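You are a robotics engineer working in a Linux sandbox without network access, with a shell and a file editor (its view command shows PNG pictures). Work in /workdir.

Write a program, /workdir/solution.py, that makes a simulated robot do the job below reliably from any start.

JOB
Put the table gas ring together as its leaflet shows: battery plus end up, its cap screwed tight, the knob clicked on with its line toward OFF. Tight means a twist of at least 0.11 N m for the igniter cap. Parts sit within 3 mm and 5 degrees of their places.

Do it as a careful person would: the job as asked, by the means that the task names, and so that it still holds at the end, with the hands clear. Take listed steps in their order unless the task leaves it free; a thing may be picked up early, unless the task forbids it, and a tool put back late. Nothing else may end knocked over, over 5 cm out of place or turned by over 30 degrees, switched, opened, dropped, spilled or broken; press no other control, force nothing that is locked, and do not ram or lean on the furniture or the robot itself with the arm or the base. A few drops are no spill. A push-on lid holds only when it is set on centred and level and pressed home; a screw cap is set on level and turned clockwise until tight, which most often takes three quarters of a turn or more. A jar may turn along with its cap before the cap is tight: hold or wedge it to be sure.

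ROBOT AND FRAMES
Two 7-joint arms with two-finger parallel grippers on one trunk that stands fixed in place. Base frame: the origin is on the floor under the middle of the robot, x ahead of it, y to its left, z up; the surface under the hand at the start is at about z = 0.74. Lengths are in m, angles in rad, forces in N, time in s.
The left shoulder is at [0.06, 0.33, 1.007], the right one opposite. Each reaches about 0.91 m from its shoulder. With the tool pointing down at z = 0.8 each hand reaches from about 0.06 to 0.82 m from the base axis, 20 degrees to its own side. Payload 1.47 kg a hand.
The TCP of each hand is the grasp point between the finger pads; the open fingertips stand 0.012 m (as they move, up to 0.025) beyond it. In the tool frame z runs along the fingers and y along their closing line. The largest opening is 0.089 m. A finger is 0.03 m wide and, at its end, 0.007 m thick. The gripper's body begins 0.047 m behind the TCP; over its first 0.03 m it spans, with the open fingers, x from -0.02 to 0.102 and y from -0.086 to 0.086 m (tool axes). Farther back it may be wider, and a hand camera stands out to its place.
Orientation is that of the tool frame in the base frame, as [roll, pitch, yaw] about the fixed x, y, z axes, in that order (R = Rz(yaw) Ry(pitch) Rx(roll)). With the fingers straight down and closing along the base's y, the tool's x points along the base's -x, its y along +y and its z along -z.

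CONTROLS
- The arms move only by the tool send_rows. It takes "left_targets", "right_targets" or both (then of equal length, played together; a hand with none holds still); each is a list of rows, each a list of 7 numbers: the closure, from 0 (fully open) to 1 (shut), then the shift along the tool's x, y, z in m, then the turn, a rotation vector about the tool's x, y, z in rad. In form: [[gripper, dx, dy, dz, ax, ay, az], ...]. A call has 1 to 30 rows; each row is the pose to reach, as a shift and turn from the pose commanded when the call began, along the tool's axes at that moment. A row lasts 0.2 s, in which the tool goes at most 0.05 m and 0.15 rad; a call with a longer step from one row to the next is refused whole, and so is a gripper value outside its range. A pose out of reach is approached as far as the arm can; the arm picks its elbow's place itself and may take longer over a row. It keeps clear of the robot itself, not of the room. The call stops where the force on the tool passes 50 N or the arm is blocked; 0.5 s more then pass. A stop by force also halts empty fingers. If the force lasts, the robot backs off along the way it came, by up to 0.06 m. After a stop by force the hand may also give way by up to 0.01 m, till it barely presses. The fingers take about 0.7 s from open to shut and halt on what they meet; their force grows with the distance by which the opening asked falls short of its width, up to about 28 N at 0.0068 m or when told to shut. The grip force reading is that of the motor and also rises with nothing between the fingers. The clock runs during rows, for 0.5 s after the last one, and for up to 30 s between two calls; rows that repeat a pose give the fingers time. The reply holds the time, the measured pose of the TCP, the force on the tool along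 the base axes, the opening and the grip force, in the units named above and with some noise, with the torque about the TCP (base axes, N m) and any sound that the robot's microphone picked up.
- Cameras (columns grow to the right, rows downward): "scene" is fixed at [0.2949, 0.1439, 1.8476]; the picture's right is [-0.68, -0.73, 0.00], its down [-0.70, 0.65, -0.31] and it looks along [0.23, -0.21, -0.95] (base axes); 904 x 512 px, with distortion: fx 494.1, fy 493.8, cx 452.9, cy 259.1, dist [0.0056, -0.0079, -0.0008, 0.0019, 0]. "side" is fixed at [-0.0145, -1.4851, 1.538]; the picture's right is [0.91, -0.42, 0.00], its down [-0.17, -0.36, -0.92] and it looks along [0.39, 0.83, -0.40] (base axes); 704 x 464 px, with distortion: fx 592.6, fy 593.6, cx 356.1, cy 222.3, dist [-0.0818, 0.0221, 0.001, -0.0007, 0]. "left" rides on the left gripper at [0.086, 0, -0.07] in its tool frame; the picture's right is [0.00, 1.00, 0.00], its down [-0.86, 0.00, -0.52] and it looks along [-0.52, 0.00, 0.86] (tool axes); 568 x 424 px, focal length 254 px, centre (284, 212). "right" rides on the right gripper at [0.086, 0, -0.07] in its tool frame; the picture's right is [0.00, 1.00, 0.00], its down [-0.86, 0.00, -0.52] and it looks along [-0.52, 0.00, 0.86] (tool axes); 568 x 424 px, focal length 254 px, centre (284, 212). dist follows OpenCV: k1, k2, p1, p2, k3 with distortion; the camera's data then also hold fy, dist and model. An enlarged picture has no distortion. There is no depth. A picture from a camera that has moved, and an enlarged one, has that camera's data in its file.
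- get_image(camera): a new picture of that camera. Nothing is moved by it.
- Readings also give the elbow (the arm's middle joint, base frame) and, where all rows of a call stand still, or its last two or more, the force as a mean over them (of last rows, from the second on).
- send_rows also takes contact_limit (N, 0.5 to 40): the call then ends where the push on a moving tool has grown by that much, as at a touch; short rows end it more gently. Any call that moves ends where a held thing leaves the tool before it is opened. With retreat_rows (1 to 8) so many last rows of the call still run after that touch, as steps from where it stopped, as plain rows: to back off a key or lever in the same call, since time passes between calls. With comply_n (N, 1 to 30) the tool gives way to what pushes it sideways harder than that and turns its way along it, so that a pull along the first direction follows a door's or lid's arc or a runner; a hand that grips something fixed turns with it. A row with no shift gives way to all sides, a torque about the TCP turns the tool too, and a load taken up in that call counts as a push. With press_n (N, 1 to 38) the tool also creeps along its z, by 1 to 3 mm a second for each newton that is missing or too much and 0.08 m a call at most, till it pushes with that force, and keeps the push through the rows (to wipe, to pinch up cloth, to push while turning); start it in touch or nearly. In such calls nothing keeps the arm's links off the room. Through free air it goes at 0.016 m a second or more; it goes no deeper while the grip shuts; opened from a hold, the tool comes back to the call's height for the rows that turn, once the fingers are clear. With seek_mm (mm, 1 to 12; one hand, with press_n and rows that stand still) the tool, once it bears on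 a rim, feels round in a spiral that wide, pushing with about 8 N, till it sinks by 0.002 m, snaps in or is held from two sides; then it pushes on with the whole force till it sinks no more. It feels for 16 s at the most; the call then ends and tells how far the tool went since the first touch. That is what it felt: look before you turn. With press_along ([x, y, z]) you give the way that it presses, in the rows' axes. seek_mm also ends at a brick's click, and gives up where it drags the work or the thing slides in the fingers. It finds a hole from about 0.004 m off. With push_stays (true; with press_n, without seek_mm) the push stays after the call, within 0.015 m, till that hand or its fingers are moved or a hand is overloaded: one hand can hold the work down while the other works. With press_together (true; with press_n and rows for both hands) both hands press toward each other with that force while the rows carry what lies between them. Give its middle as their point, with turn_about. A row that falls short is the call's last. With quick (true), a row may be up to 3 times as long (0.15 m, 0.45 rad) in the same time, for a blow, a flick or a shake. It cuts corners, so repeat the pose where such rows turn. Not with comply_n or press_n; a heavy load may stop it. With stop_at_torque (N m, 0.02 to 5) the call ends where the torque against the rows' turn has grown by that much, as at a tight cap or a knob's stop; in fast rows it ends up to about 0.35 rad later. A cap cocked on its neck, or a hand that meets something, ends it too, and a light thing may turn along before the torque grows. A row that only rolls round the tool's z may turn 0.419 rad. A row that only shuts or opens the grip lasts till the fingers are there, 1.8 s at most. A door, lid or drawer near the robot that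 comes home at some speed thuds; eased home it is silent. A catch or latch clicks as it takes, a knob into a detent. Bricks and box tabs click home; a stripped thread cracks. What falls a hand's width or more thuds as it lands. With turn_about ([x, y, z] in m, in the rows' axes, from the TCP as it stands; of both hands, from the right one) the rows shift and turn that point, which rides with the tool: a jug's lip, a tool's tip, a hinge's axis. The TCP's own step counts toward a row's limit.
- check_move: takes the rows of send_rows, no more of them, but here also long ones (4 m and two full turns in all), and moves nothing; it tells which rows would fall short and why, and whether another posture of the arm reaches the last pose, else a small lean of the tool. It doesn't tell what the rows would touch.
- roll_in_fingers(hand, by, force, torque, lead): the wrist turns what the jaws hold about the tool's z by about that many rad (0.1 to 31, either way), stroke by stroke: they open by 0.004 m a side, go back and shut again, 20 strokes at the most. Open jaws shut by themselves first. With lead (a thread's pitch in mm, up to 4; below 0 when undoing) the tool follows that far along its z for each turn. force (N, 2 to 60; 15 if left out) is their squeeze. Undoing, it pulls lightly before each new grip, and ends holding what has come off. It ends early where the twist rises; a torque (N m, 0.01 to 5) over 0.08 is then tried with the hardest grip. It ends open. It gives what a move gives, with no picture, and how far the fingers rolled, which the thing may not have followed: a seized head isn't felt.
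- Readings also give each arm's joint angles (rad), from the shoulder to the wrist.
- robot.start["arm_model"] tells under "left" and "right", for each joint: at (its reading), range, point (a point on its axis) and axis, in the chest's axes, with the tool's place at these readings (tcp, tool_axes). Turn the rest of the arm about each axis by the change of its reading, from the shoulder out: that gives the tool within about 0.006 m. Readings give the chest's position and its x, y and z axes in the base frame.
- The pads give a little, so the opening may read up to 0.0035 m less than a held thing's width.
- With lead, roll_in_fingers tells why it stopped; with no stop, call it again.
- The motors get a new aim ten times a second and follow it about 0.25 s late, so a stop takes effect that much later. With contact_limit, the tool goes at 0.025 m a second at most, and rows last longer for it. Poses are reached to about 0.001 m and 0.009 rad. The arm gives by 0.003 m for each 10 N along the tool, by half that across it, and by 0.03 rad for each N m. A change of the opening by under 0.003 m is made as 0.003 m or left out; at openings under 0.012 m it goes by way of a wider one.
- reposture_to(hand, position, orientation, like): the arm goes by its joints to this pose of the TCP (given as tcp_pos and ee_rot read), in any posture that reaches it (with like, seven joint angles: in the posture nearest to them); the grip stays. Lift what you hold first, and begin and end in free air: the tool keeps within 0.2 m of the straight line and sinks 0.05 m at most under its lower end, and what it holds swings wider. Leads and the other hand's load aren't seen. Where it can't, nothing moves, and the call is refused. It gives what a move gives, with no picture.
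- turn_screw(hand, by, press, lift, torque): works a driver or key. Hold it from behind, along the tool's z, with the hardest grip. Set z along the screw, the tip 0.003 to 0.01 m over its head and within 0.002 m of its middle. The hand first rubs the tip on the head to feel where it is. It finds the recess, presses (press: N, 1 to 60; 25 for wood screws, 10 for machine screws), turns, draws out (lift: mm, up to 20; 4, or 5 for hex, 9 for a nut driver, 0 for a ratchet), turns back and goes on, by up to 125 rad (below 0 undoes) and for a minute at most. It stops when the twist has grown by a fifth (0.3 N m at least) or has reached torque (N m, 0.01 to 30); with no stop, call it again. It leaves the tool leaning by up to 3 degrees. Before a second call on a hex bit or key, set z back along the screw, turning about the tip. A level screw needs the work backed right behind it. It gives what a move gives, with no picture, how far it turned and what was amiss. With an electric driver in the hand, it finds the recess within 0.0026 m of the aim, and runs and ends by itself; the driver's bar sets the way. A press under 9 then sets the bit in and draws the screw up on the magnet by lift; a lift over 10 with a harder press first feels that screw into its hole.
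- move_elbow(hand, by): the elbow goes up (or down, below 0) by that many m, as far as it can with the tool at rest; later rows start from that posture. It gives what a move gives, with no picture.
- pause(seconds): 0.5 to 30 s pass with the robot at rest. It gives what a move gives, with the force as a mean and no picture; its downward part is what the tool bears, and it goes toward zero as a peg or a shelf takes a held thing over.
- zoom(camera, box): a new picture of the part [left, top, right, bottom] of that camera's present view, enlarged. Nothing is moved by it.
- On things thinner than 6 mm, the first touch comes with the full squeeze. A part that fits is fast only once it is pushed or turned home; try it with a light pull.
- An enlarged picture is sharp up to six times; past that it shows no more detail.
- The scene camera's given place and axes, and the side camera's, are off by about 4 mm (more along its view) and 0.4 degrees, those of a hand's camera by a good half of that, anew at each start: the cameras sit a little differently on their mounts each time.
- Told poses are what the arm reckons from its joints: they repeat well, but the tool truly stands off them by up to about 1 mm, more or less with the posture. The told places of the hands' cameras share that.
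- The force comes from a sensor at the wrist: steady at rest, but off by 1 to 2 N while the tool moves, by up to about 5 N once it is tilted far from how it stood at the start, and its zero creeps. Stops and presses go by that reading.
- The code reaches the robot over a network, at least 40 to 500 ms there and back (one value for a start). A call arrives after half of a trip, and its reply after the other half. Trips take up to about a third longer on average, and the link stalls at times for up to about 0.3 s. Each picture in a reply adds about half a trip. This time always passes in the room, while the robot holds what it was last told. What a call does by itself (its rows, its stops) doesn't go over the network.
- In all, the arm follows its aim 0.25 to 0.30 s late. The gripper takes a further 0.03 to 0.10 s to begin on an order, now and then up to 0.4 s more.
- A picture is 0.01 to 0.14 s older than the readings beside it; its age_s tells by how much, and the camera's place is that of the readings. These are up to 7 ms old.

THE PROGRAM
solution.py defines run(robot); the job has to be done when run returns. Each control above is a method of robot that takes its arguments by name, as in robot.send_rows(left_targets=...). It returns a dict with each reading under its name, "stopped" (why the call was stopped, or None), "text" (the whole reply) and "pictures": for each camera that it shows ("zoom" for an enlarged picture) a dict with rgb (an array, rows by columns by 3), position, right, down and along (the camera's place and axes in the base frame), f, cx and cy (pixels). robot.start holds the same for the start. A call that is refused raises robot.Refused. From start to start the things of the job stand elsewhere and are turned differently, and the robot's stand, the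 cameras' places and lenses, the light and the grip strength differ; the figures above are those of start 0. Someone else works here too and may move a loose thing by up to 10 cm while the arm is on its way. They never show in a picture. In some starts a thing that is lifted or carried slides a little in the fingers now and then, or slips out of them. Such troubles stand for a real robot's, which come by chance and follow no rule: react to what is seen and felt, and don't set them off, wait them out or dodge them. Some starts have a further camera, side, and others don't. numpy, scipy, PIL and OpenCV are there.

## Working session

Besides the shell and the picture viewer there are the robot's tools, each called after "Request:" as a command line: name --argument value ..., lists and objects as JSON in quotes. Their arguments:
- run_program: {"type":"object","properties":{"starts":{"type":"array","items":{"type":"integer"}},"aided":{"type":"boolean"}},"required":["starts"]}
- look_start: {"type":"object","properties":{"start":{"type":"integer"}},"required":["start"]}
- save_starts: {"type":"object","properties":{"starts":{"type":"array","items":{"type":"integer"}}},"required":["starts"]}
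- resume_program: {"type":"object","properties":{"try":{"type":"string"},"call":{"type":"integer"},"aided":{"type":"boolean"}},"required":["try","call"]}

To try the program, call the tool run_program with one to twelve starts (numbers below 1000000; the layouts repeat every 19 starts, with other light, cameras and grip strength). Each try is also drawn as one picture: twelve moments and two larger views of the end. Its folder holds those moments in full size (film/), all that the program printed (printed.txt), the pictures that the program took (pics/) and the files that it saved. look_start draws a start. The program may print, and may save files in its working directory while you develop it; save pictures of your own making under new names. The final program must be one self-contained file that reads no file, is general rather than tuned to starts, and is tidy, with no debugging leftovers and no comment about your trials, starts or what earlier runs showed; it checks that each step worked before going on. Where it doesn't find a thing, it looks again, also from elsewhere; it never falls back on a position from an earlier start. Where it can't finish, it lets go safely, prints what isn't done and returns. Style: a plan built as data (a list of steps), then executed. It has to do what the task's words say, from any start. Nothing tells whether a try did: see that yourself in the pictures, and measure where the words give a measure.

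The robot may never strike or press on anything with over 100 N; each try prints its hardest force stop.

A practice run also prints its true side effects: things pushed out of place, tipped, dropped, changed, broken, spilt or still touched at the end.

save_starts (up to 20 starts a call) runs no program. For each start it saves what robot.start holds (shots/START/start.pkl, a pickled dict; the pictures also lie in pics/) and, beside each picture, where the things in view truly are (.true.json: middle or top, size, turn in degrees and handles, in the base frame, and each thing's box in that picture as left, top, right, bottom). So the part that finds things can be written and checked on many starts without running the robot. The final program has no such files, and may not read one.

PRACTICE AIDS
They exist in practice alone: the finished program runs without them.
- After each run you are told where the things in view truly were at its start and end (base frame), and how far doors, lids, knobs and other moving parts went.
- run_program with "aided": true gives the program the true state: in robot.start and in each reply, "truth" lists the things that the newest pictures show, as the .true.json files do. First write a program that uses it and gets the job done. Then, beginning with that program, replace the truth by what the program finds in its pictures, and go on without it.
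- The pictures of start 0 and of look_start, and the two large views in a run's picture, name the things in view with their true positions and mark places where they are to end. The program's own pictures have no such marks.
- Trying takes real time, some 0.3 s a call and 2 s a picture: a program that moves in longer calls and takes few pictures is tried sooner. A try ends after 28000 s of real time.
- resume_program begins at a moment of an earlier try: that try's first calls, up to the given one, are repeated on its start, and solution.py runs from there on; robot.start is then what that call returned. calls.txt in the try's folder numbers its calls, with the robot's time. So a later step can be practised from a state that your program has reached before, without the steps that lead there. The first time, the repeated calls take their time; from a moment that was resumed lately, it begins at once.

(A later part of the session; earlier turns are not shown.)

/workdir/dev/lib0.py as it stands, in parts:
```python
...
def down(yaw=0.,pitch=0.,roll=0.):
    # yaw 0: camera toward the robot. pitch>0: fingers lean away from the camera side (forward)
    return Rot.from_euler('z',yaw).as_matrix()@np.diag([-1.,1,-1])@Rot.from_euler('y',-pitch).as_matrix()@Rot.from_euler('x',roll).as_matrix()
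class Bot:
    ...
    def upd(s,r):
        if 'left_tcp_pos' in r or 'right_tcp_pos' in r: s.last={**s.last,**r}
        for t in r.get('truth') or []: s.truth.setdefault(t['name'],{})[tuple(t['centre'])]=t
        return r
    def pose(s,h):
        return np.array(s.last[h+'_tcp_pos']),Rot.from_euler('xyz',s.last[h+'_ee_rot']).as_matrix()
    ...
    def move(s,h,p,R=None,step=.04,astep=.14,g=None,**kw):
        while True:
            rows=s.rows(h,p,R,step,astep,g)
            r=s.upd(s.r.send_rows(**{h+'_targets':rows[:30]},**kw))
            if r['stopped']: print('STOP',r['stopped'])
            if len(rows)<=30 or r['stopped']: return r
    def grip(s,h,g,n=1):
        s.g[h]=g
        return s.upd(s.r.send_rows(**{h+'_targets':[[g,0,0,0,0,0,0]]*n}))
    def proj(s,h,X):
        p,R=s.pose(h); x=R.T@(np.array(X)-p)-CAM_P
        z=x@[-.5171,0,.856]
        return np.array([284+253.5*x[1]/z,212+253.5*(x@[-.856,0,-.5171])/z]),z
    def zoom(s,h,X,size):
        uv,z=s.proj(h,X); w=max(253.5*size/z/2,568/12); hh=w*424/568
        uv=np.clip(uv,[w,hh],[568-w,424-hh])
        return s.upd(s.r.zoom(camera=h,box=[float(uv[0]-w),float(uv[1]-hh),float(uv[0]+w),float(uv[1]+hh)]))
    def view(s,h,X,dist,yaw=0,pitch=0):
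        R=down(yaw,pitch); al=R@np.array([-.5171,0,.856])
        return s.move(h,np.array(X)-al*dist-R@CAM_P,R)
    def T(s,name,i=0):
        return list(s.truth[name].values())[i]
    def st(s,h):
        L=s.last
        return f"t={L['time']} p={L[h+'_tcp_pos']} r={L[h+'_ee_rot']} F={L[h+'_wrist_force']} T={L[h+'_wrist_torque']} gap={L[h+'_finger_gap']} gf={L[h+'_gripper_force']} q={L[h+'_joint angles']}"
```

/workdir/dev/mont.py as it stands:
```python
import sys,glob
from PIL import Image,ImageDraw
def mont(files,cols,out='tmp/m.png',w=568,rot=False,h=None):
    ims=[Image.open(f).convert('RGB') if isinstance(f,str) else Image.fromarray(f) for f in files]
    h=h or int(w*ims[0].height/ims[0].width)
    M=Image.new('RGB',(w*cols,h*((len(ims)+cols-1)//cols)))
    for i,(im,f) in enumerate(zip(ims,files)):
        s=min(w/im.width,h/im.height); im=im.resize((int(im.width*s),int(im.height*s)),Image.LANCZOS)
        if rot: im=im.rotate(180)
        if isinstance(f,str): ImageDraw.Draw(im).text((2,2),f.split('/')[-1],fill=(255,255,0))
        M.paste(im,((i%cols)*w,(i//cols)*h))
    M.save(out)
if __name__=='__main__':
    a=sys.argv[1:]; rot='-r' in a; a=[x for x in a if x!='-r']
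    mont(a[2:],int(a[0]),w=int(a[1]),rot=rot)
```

View /workdir/tmp/m1.png

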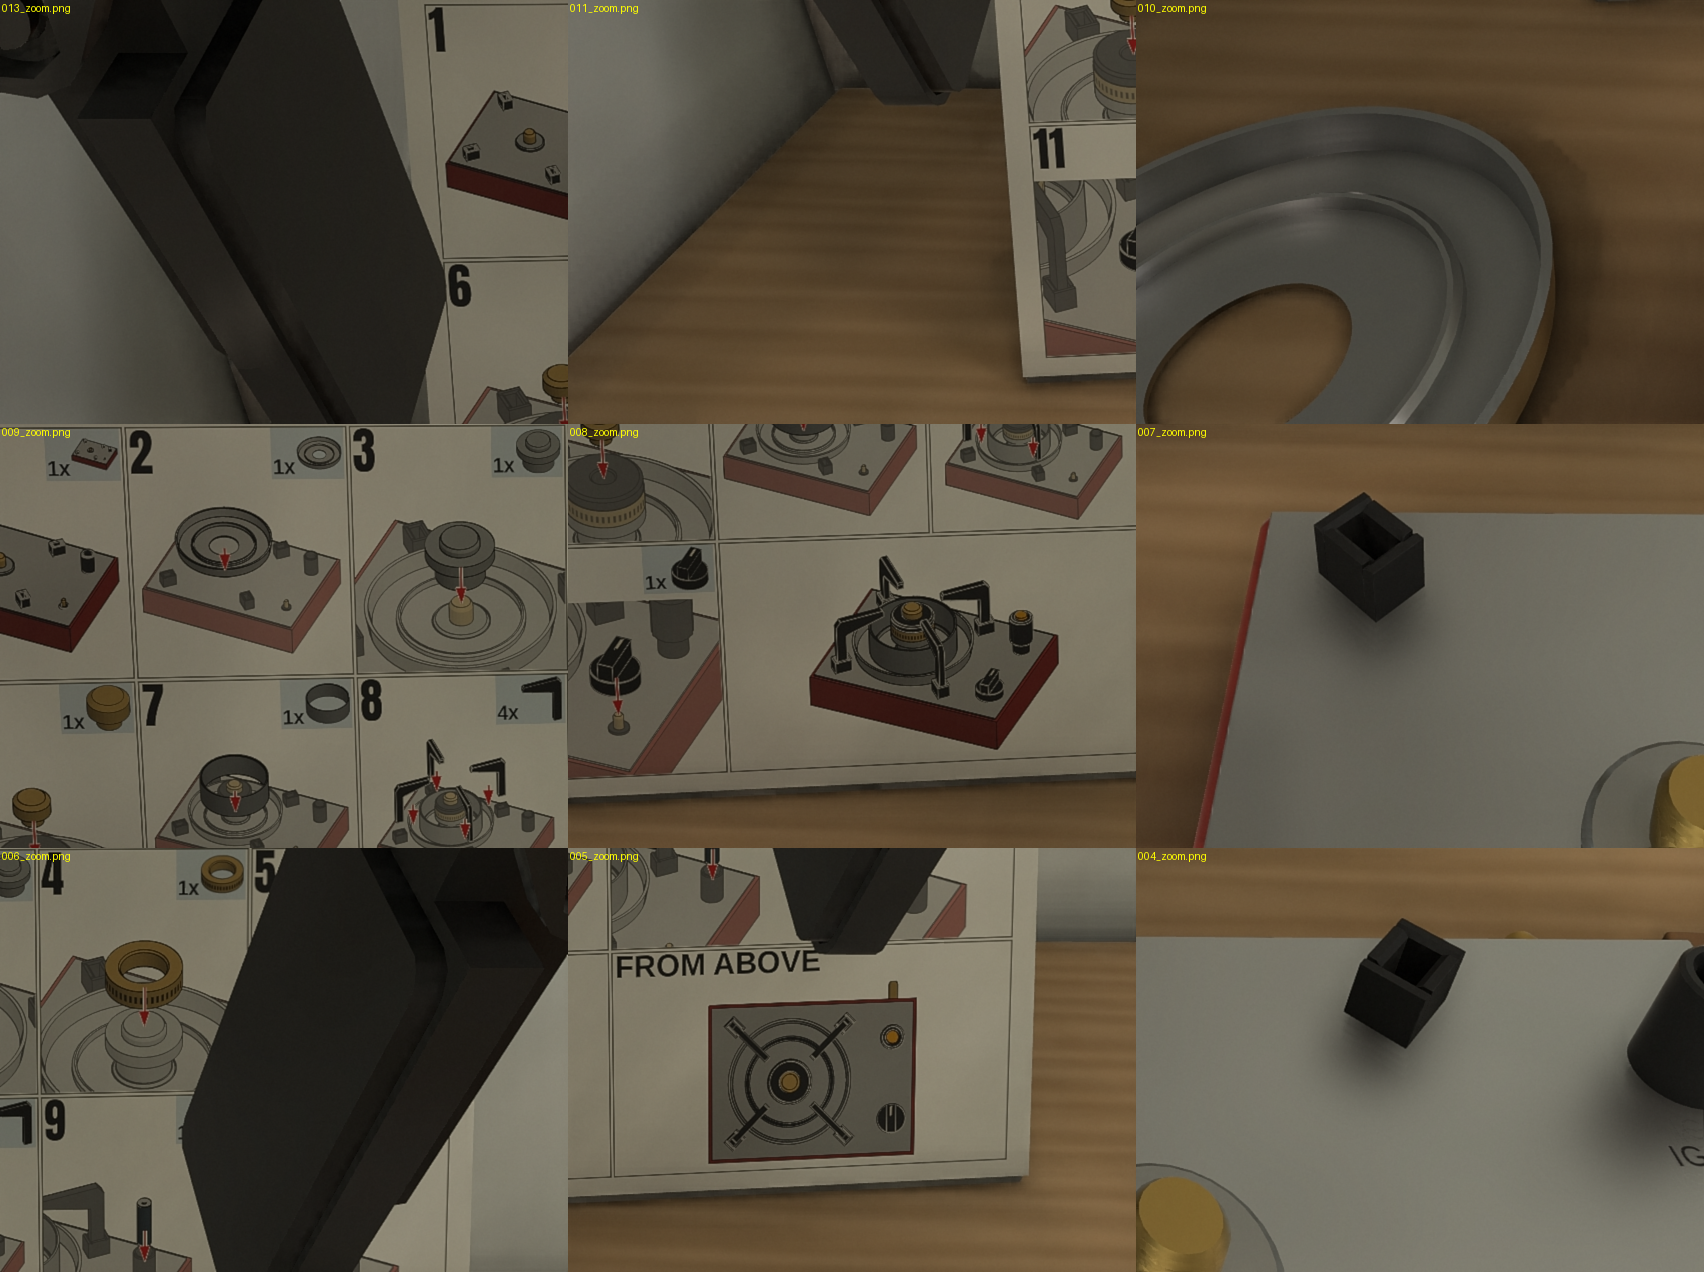

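View /workdir/tmp/m.png

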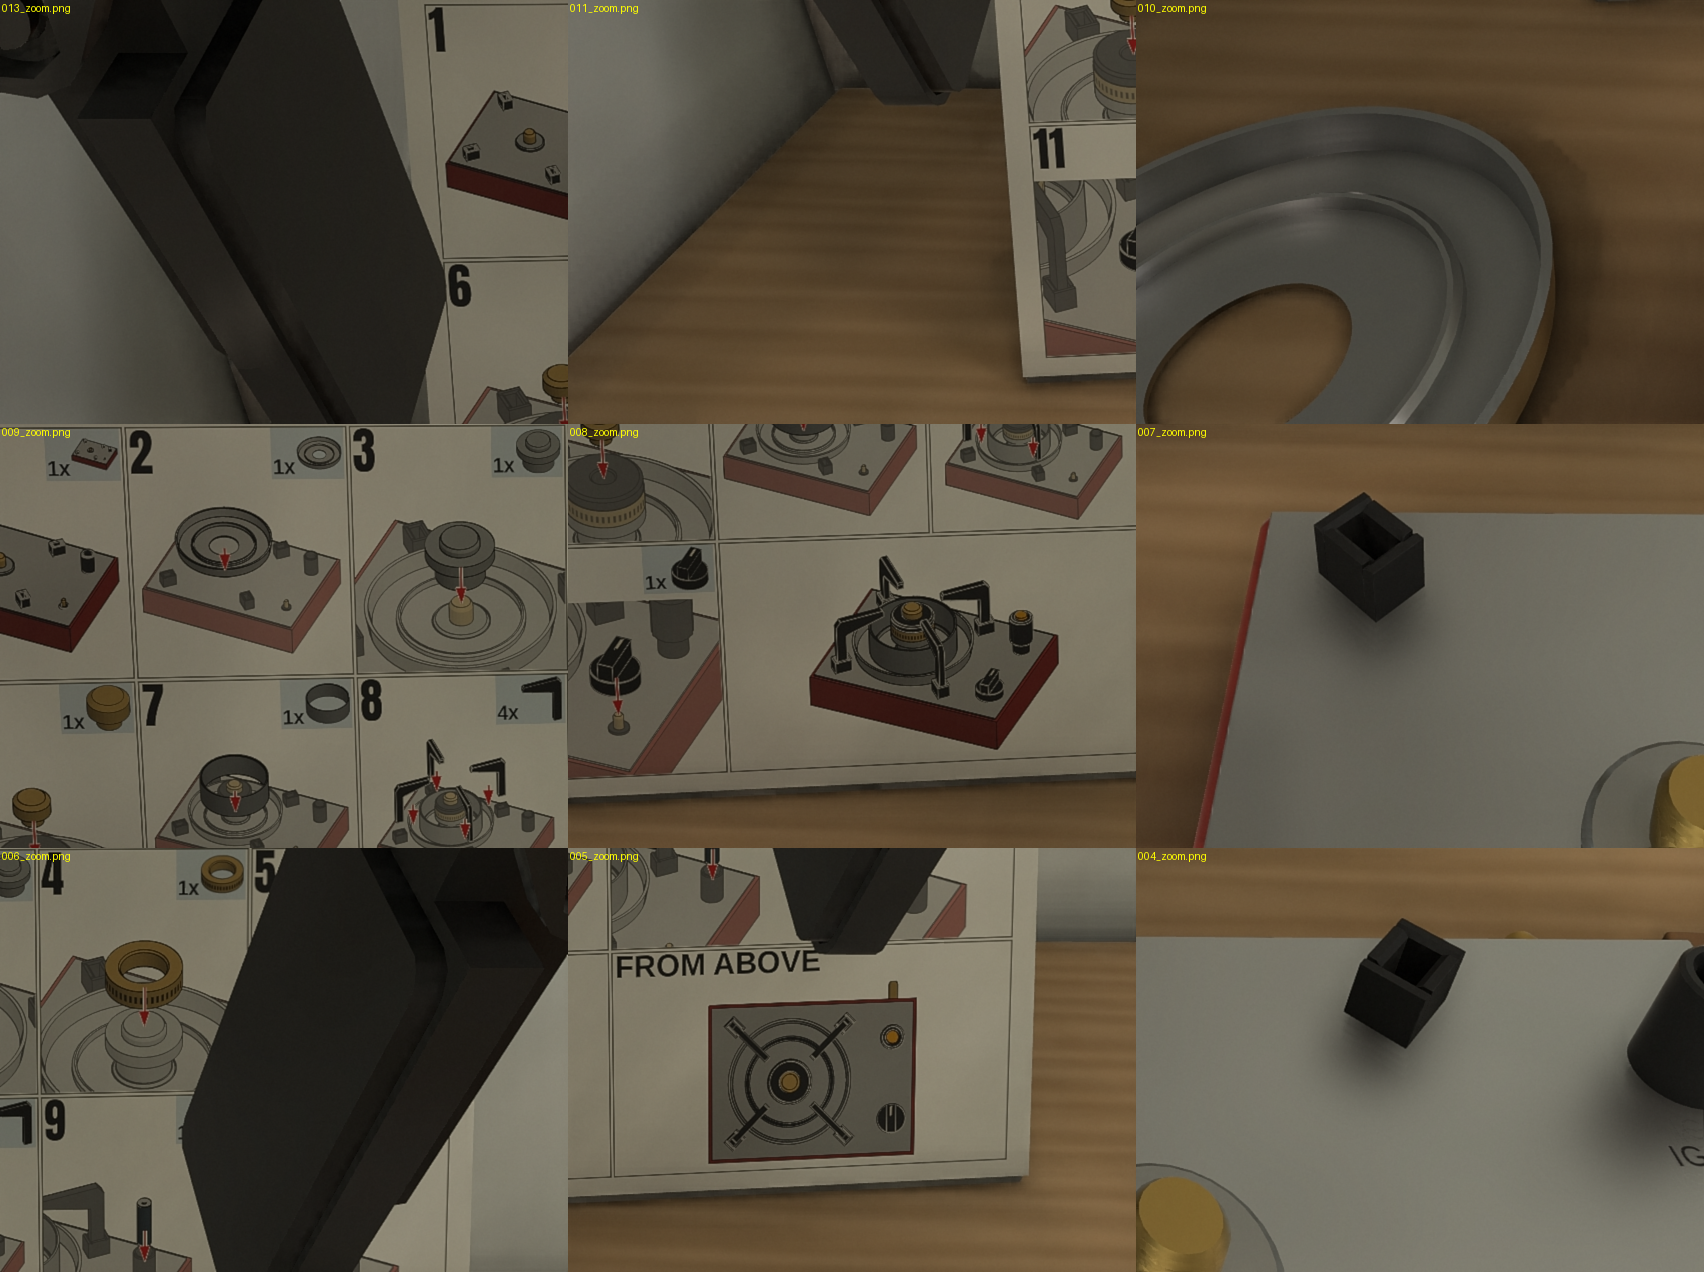

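```bash
cd /workdir; ls runs/003_start0/pics/ | tr '\n' ' '; python3 dev/mont.py -r 3 450 $(ls runs/003_start0/pics/*zoom.png | tail -5) runs/003_start0/pics/003_left.png
```

```text
000_left.json 000_left.png 000_right.json 000_right.png 000_scene.json 000_scene.png 000_side.json 000_side.png 003_left.json 003_left.png 004_zoom.json 004_zoom.png 005_zoom.json 005_zoom.png 006_zoom.json 006_zoom.png 007_zoom.json 007_zoom.png 008_zoom.json 008_zoom.png 009_zoom.json 009_zoom.png 010_zoom.json 010_zoom.png 011_zoom.json 011_zoom.png 013_zoom.json 013_zoom.png 016_zoom.json 016_zoom.png 019_zoom.json 019_zoom.png 021_zoom.json 021_zoom.png 023_zoom.json 023_zoom.png 026_zoom.json 026_zoom.png 
```

View /workdir/tmp/m.png

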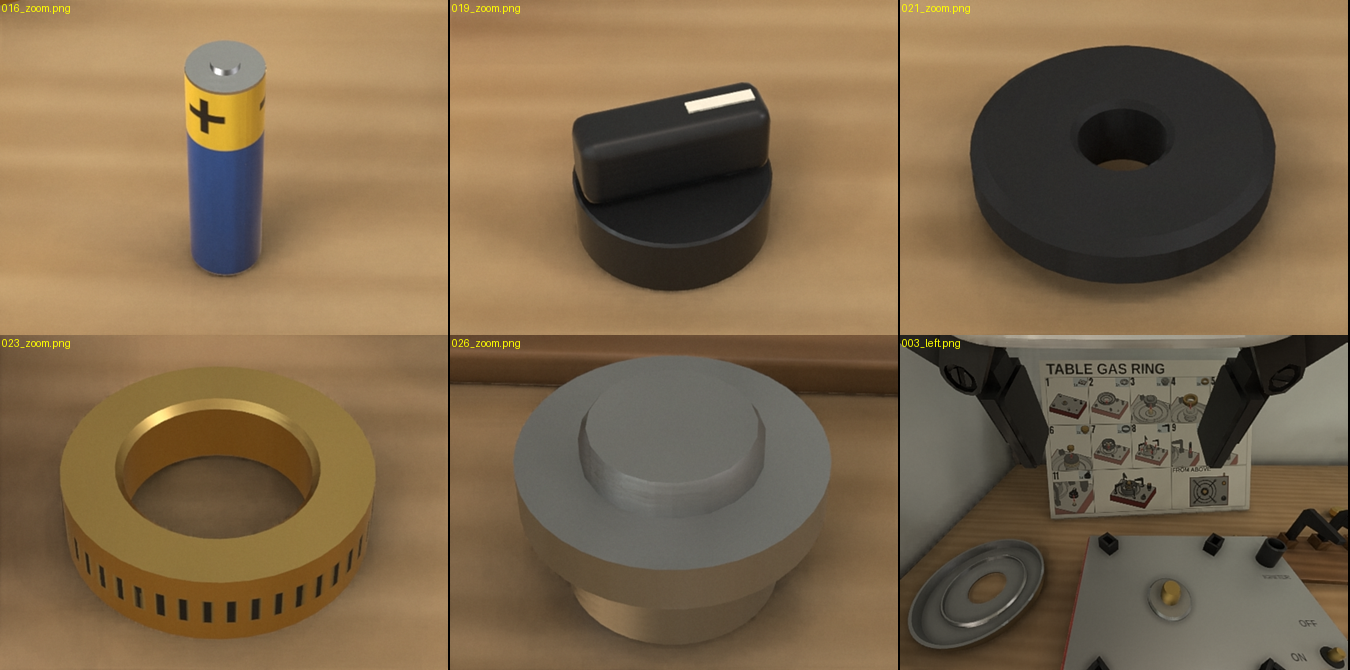

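```bash
cd /workdir; cat > dev/e2.py <<'E'
LOG=[]
def shot(b,h,tag,X=None,size=None):
    r=b.zoom(h,X,size) if X is not None else b.upd(b.r.get_image(camera=h))
    pic=list(r['pictures'].values())[0]
    LOG.append(dict(tag=tag,hand=h,pic=pic,pose=b.pose(h),q=b.last[h+'_joint angles'],gap=b.last[h+'_finger_gap']))
def run(robot):
    b=Bot(robot)
    S=np.array(b.T('table gas ring')['centre'])
    c=np.array([S[0]-.01,S[1]+.028,.79])
    for yaw in [0,1.5,3.0,4.5]:
        p=[c[0],c[1]-.02,.92]
        if yaw: b.move('left',p,down(yaw-.75))
        b.move('left',p,down(yaw)); b.grip('left',0,2)
        print(yaw,b.st('left'))
        shot(b,'left','stove')
        for X in [c,c+[.072,.072,.01],c+[.072,-.072,.01],c+[-.072,.072,.01],c+[-.072,-.072,.01],c+[.068,-.135,.02],c+[-.055,-.135,.01]]:
            uv,z=b.proj('left',X)
            if 20<uv[0]<548 and 20<uv[1]<380: shot(b,'left','stove',X,.075)
    for yaw in [3,1.5,0]: b.move('left',p,down(yaw))
    b.move('left',[.5,.2,1.],down(0))
    for n,d,sz in [('drip pan',.27,.2),('wind shield ring',.27,.16),('igniter cap',.23,.07)]:
        X=b.T(n)['centre']
        for pitch in [-.3,.2]:
            b.view('left',X,d,0,pitch); b.grip('left',0,1); shot(b,'left',n,X,sz)
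    b.move('left',[.45,.2,1.],down(0))
    b.view('left',X,.23,1.2,0); b.grip('left',0,1); shot(b,'left',n,X,sz)
    b.move('left',[.4,.25,1.],down(0))
    for n in ['battery','gas knob','black burner cap','brass flame ring','burner body','wooden cell stand']:
        X=b.T(n)['centre']
        for pitch in [-.4,.35]:
            b.view('right',X,.27,0,pitch); b.grip('right',0,1); shot(b,'right',n,X,.085)
    X=np.array(b.T('pot support',3)['centre'])
    b.move('right',[.6,-.3,1.],down(0))
    for yaw,pitch in [(0,-.2),(0,.4),(.8,.2),(1.3,.2)]:
        b.view('right',X,.27,yaw,pitch); b.grip('right',0,1); shot(b,'right','support',X,.15);print(b.st('right'))
    X=b.T('small brass crown')['centre']
    b.move('right',[.6,-.3,1.],down(0))
    b.view('right',X,.3,0,.4); b.grip('right',0,1); shot(b,'right','crown',X,.07)
    pickle.dump(LOG,open('log.pkl','wb'))
E
cat dev/lib0.py dev/e2.py > solution.py
```

```text
(no output)
```

Request:
run_program --starts '[0]' --aided true

```text
start 0: the program ran to its end; ended at 115 s after 120 calls; force stops 0; side effects: none; picture: runs/004_start0/film.png
truly, at the start (base frame, m): drip pan middle [0.674, 0.287, 0.748], turned -119.0 degrees; burner body middle [0.626, -0.274, 0.758], turned 4.0 degrees; brass flame ring middle [0.57, -0.183, 0.747], turned 82.0 degrees; black burner cap middle [0.502, -0.346, 0.747], turned -84.0 degrees; small brass crown middle [0.836, -0.347, 0.751], turned 23.0 degrees; wind shield ring middle [0.478, 0.303, 0.76], turned -15.0 degrees; pot support middle [0.725, -0.184, 0.789], turned -3.0 degrees; pot support middle [0.722, -0.236, 0.789], turned -3.0 degrees; pot support middle [0.72, -0.288, 0.789], turned -3.0 degrees; pot support middle [0.717, -0.34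, 0.789], turned -3.0 degrees; battery middle [0.46, -0.25, 0.765], turned 121.0 degrees; igniter cap middle [0.524, 0.191, 0.755], turned -109.0 degrees; gas knob middle [0.444, -0.145, 0.754], turned -164.0 degrees; wooden cell stand middle [0.465, -0.04, 0.75], turned -90.0 degrees; pump head middle [0.486, -0.535, 0.751], turned -90.0 degrees; table gas ring middle [0.641, 0.01, 0.784], turned -90.0 degrees
truly, at the end (base frame, m): drip pan middle [0.674, 0.287, 0.748], turned -119.0 degrees; burner body middle [0.626, -0.274, 0.758], turned 4.0 degrees; brass flame ring middle [0.57, -0.183, 0.747], turned 82.0 degrees; black burner cap middle [0.502, -0.346, 0.747], turned -84.0 degrees; small brass crown middle [0.836, -0.347, 0.751], turned 23.0 degrees; wind shield ring middle [0.478, 0.303, 0.76], turned -15.0 degrees; pot support middle [0.725, -0.184, 0.789], turned -3.0 degrees; pot support middle [0.722, -0.236, 0.789], turned -3.0 degrees; pot support middle [0.72, -0.288, 0.789], turned -3.0 degrees; pot support middle [0.717, -0.34, 0.789], turned -3.0 degrees; battery middle [0.46, -0.25, 0.765], turned 121.0 degrees; igniter cap middle [0.524, 0.191, 0.755], turned -109.0 degrees; gas knob middle [0.444, -0.145, 0.754], turned -164.0 degrees; wooden drying block middle [0.726, -0.263, 0.754], turned -93.0 degrees; soap pump middle [0.705, -0.53, 0.824], turned -90.0 degrees; pump stand middle [0.705, -0.56, 0.799], turned -90.0 degrees
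0 t=3.4 p=[0.6303, 0.0177, 0.9202] r=[3.142, 0.0, -3.142] F=[0.1, -0.3, 0.0] T=[0.05, 0.02, 0.0] gap=0.0888 gf=0.0 q=[0.574, 0.681, -0.113, 1.215, 0.075, 1.25, -2.677]
1.5 t=10.2 p=[0.6312, 0.0174, 0.9202] r=[-3.141, 0.0, -1.641] F=[0.3, -0.6, -0.2] T=[0.09, 0.05, 0.0] gap=0.0888 gf=0.0 q=[0.754, 0.717, -0.401, 1.201, 0.274, 1.274, -1.278]
3.0 t=16.5 p=[0.632, 0.018, 0.9203] r=[-3.138, 0.0, -0.144] F=[0.1, -0.1, -0.2] T=[0.01, 0.02, 0.01] gap=0.0888 gf=0.1 q=[0.894, 0.78, -0.648, 1.185, 0.449, 1.318, 0.134]
4.5 t=23.2 p=[0.6312, 0.0177, 0.9193] r=[-3.138, 0.004, 1.356] F=[0.2, -0.2, 0.0] T=[0.05, 0.03, 0.0] gap=0.0888 gf=0.0 q=[0.998, 0.857, -0.866, 1.175, 0.63, 1.374, 1.555]
STOP stopped in row 6 (left hand): the arm was blocked; the commanded pose is now the measured one
STOP stopped in row 1 (left hand): the arm was blocked (forearm on something outside); the commanded pose is now the measured one
STOP stopped in row 2 (left hand): the arm was blocked (forearm on something outside); the commanded pose is now the measured one
t=102.5 p=[0.6958, -0.3396, 0.9578] r=[3.14, -0.194, 3.14] F=[0.0, 0.0, -0.2] T=[-0.01, 0.02, 0.0] gap=0.0888 gf=0.0 q=[2.841, -1.079, -2.126, 0.604, -0.812, 1.885, -2.923]
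t=105.6 p=[0.6057, -0.3404, 0.917] r=[-3.136, 0.4, -3.14] F=[0.1, 0.2, -0.1] T=[-0.03, -0.04, 0.0] gap=0.0888 gf=0.0 q=[1.744, -0.709, -1.627, 2.152, -1.105, 0.784, -2.428]
t=108.5 p=[0.6407, -0.3807, 0.9296] r=[-3.124, 0.267, -2.606] F=[-0.1, 0.1, 0.0] T=[-0.02, -0.05, 0.0] gap=0.0888 gf=0.0 q=[1.937, -1.466, -1.293, 1.791, -1.443, 1.552, -3.058]
t=110.7 p=[0.6407, -0.3816, 0.9291] r=[-3.124, 0.267, -2.597] F=[-0.1, 0.2, -0.1] T=[-0.03, -0.02, 0.0] gap=0.0888 gf=0.1 q=[1.979, -1.593, -1.197, 1.789, -1.552, 1.676, -3.061]
```

```bash
cd /workdir; ls runs/004_start0 runs/004_start0/film; cat > /tmp/c.py <<'E'
import pickle,sys
sys.path.insert(0,'dev')
from mont import mont
L=pickle.load(open('runs/004_start0/log.pkl','rb'))
print([(i,l['tag']) for i,l in enumerate(L)])
S=[l for l in L if l['tag']=='stove']
mont([l['pic']['rgb'] for l in S][:20],5,'tmp/m1.png',w=340,rot=True)
mont([l['pic']['rgb'] for l in L if l['tag']!='stove'],5,'tmp/m2.png',w=380,rot=True)
E
python3 /tmp/c.py
```

```text
runs/004_start0:
calls.txt
film
film.png
log.pkl
pics
printed.txt
solution.py

runs/004_start0/film:
00_0s.png
01_10s.png
02_22s.png
03_28s.png
04_39s.png
05_50s.png
06_62s.png
07_74s.png
08_87s.png
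09_93s.png
10_106s.png
11_115s.png
[(0, 'stove'), (1, 'stove'), (2, 'stove'), (3, 'stove'), (4, 'stove'), (5, 'stove'), (6, 'stove'), (7, 'stove'), (8, 'stove'), (9, 'stove'), (10, 'stove'), (11, 'stove'), (12, 'stove'), (13, 'stove'), (14, 'stove'), (15, 'stove'), (16, 'stove'), (17, 'stove'), (18, 'stove'), (19, 'stove'), (20, 'stove'), (21, 'stove'), (22, 'stove'), (23, 'stove'), (24, 'stove'), (25, 'stove'), (26, 'stove'), (27, 'stove'), (28, 'stove'), (29, 'drip pan'), (30, 'drip pan'), (31, 'wind shield ring'), (32, 'wind shield ring'), (33, 'igniter cap'), (34, 'igniter cap'), (35, 'igniter cap'), (36, 'battery'), (37, 'battery'), (38, 'gas knob'), (39, 'gas knob'), (40, 'black burner cap'), (41, 'black burner cap'), (42, 'brass flame ring'), (43, 'brass flame ring'), (44, 'burner body'), (45, 'burner body'), (46, 'wooden cell stand'), (47, 'wooden cell stand'), (48, 'support'), (49, 'support'), (50, 'support'), (51, 'support'), (52, 'crown')]
```

View /workdir/tmp/m1.png

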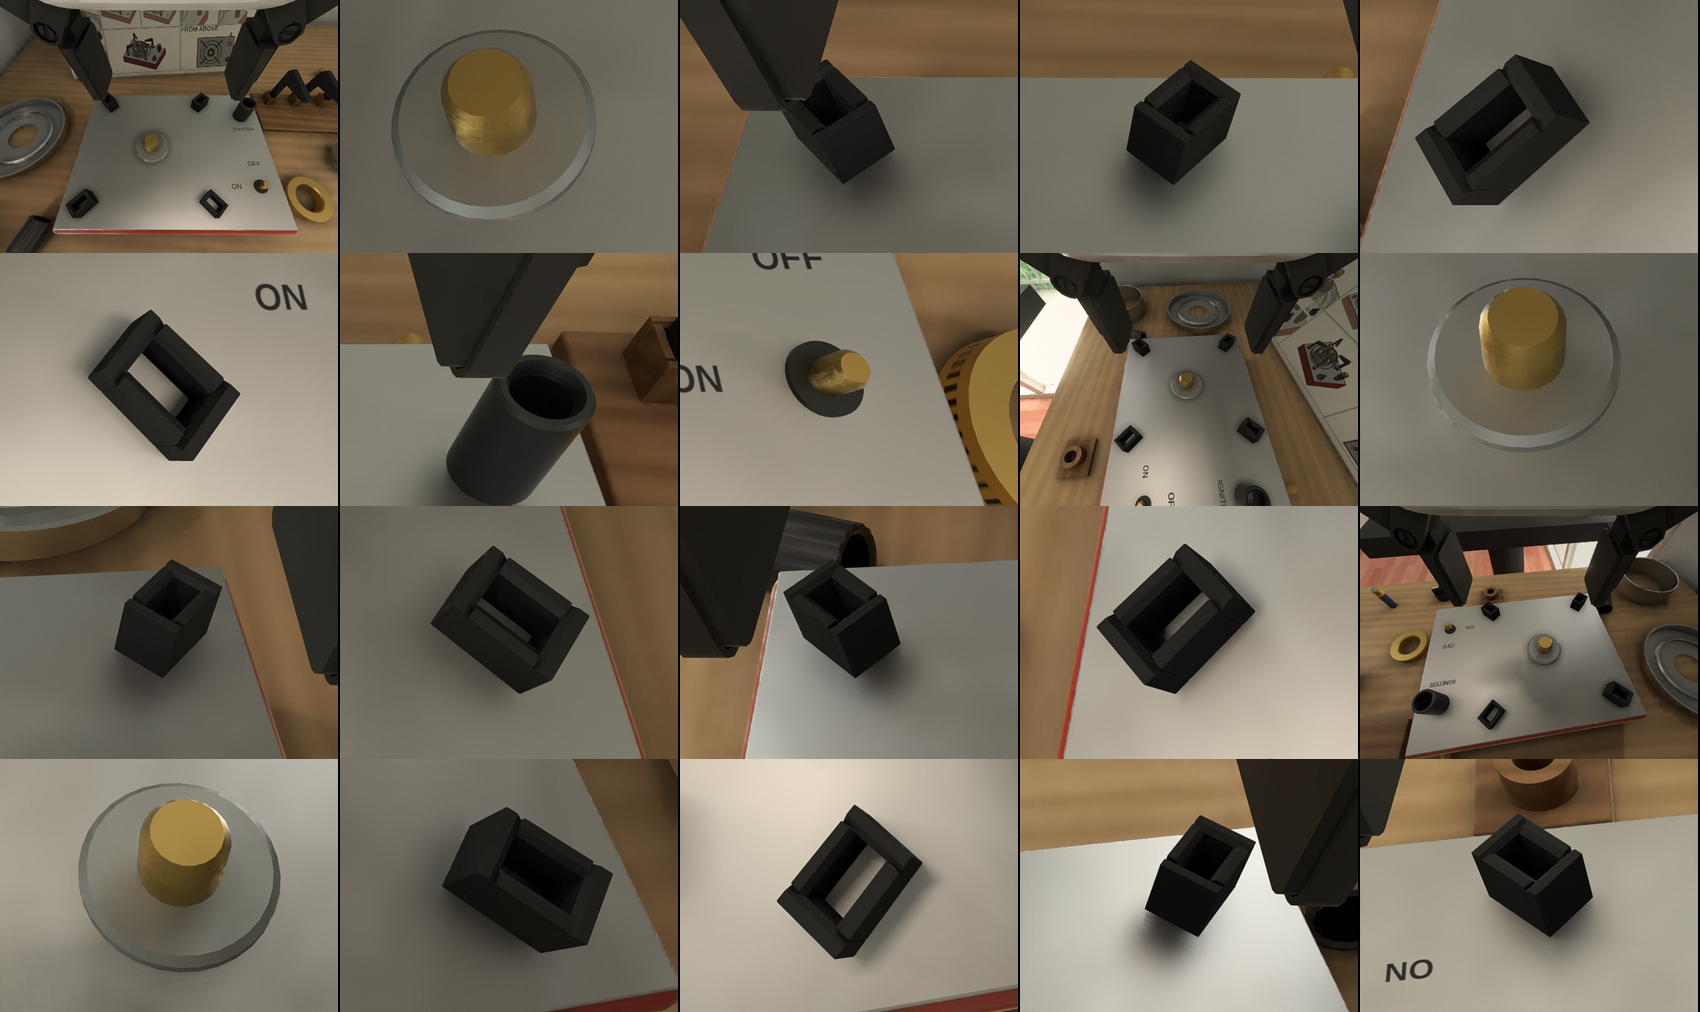

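View /workdir/tmp/m2.png

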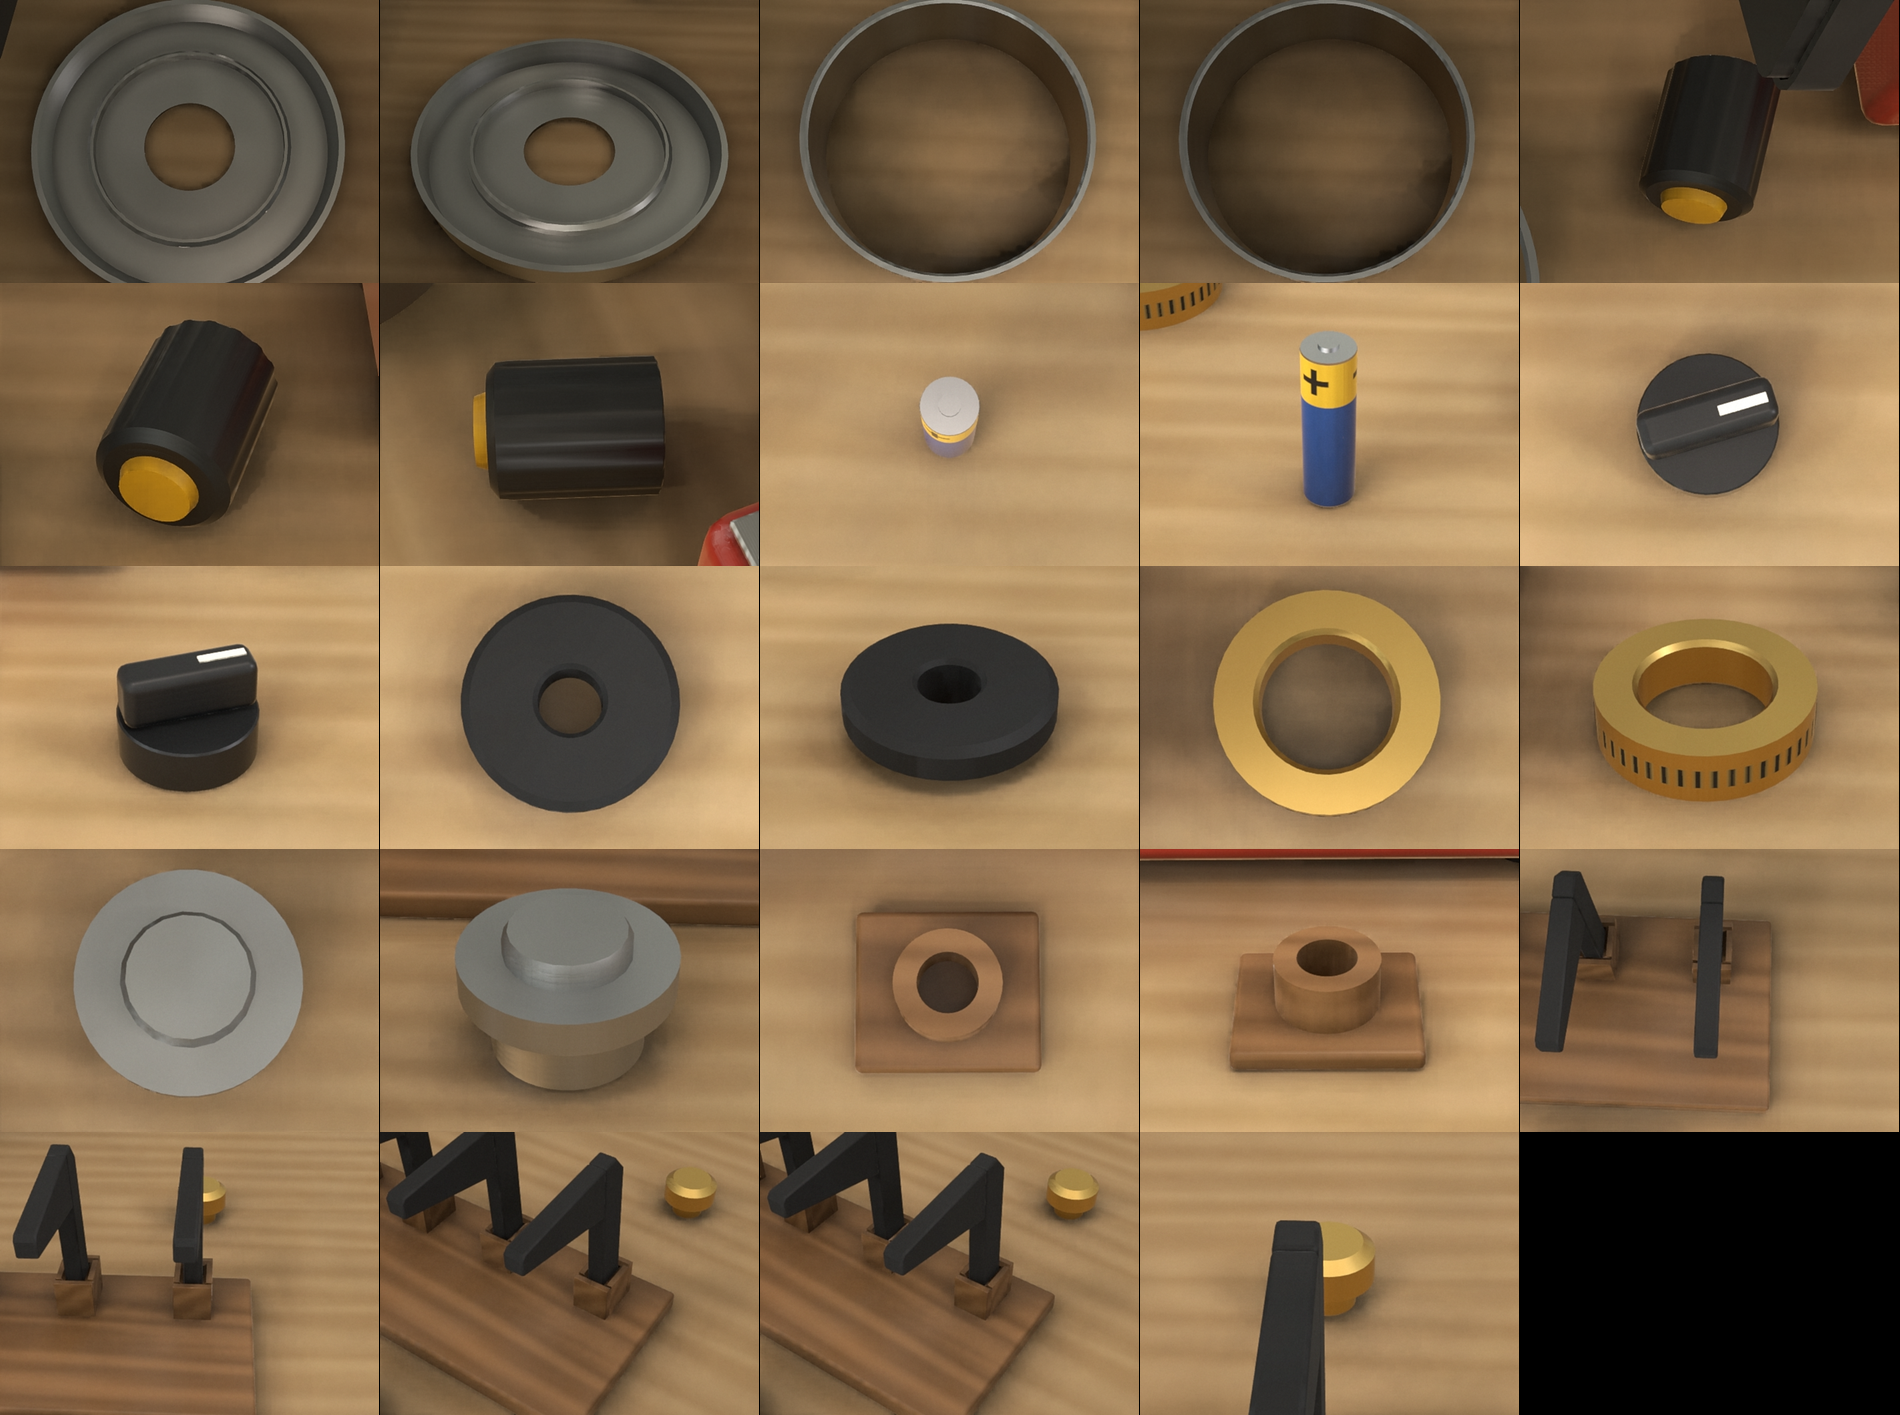

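```bash
cd /workdir; python3 dev/mont.py 2 700 runs/004_start0/film/05_50s.png runs/004_start0/film/02_22s.png shots/0/pics/000_side.png shots/13/pics/000_side.png; python3 - <<'E'
import pickle,numpy as np
L=pickle.load(open('runs/004_start0/log.pkl','rb'))
for l in L[29:]: print(l['tag'],l['q'],l['pose'][0])
E
```

```text
drip pan [0.077, 0.808, 0.031, 0.96, -0.003, 1.66, -3.044] [0.6593 0.2692 0.9219]
drip pan [0.058, 0.159, 0.03, 2.129, -0.038, 0.654, -3.03] [0.5893 0.2871 0.8951]
wind shield ring [-0.271, 0.103, 0.339, 1.998, -0.012, 1.346, -3.06] [0.4745 0.3025 0.9308]
wind shield ring [-0.93, 0.162, 1.061, 2.0, -0.129, 1.347, -2.957] [0.4754 0.2961 0.9356]
igniter cap [-0.906, 0.171, 1.061, 1.991, -0.147, 1.344, -2.927] [0.4792 0.289  0.9363]
igniter cap [-0.719, -0.208, 1.079, 2.508, 0.213, 0.555, -2.941] [0.4671 0.1922 0.8724]
igniter cap [-0.59, 0.272, 0.995, 2.107, -0.279, 0.911, -1.384] [0.5119 0.1599 0.881 ]
battery [2.203, -0.508, -1.852, 1.862, -0.33, 1.529, -2.653] [ 0.4732 -0.2496  0.934 ]
battery [0.934, -0.918, -0.677, 2.929, -0.92, 0.866, -2.173] [ 0.3542 -0.2503  0.8982]
gas knob [1.227, 0.387, -0.993, 1.838, 0.405, 1.503, -3.051] [ 0.4572 -0.1448  0.9237]
gas knob [1.176, -0.599, -0.534, 2.827, -0.81, 0.728, -1.869] [ 0.3383 -0.1455  0.8874]
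black burner cap [2.197, -0.613, -1.99, 1.723, -0.463, 1.58, -2.796] [ 0.5153 -0.346   0.9176]
black burner cap [0.77, -0.834, -0.956, 2.859, -1.031, 0.724, -2.492] [ 0.3959 -0.3459  0.8808]
brass flame ring [2.794, -0.862, -2.169, 1.239, -0.48, 1.716, -2.566] [ 0.5837 -0.1835  0.9155]
brass flame ring [1.391, -0.304, -1.044, 2.567, -0.799, 0.522, -2.159] [ 0.4648 -0.1828  0.8801]
burner body [2.862, -0.99, -2.286, 0.848, -0.553, 1.895, -2.794] [ 0.6385 -0.2753  0.9276]
burner body [1.473, -0.379, -1.353, 2.456, -0.824, 0.555, -2.4] [ 0.5203 -0.2734  0.8914]
wooden cell stand [2.855, -0.75, -2.025, 1.548, -0.38, 1.532, -2.264] [ 0.4774 -0.0406  0.9195]
wooden cell stand [1.833, -0.304, -0.969, 2.534, -0.833, 0.719, -1.658] [ 0.3594 -0.0406  0.8838]
support [2.841, -1.079, -2.126, 0.604, -0.812, 1.885, -2.923] [ 0.6958 -0.3396  0.9578]
support [1.744, -0.709, -1.627, 2.152, -1.105, 0.784, -2.428] [ 0.6057 -0.3404  0.917 ]
support [1.937, -1.466, -1.293, 1.791, -1.443, 1.552, -3.058] [ 0.6407 -0.3807  0.9296]
support [1.979, -1.593, -1.197, 1.789, -1.552, 1.676, -3.061] [ 0.6407 -0.3816  0.9291]
crown [2.087, -1.555, -1.347, 1.768, -1.766, 1.477, -2.44] [ 0.6998 -0.3459  0.8964]
```

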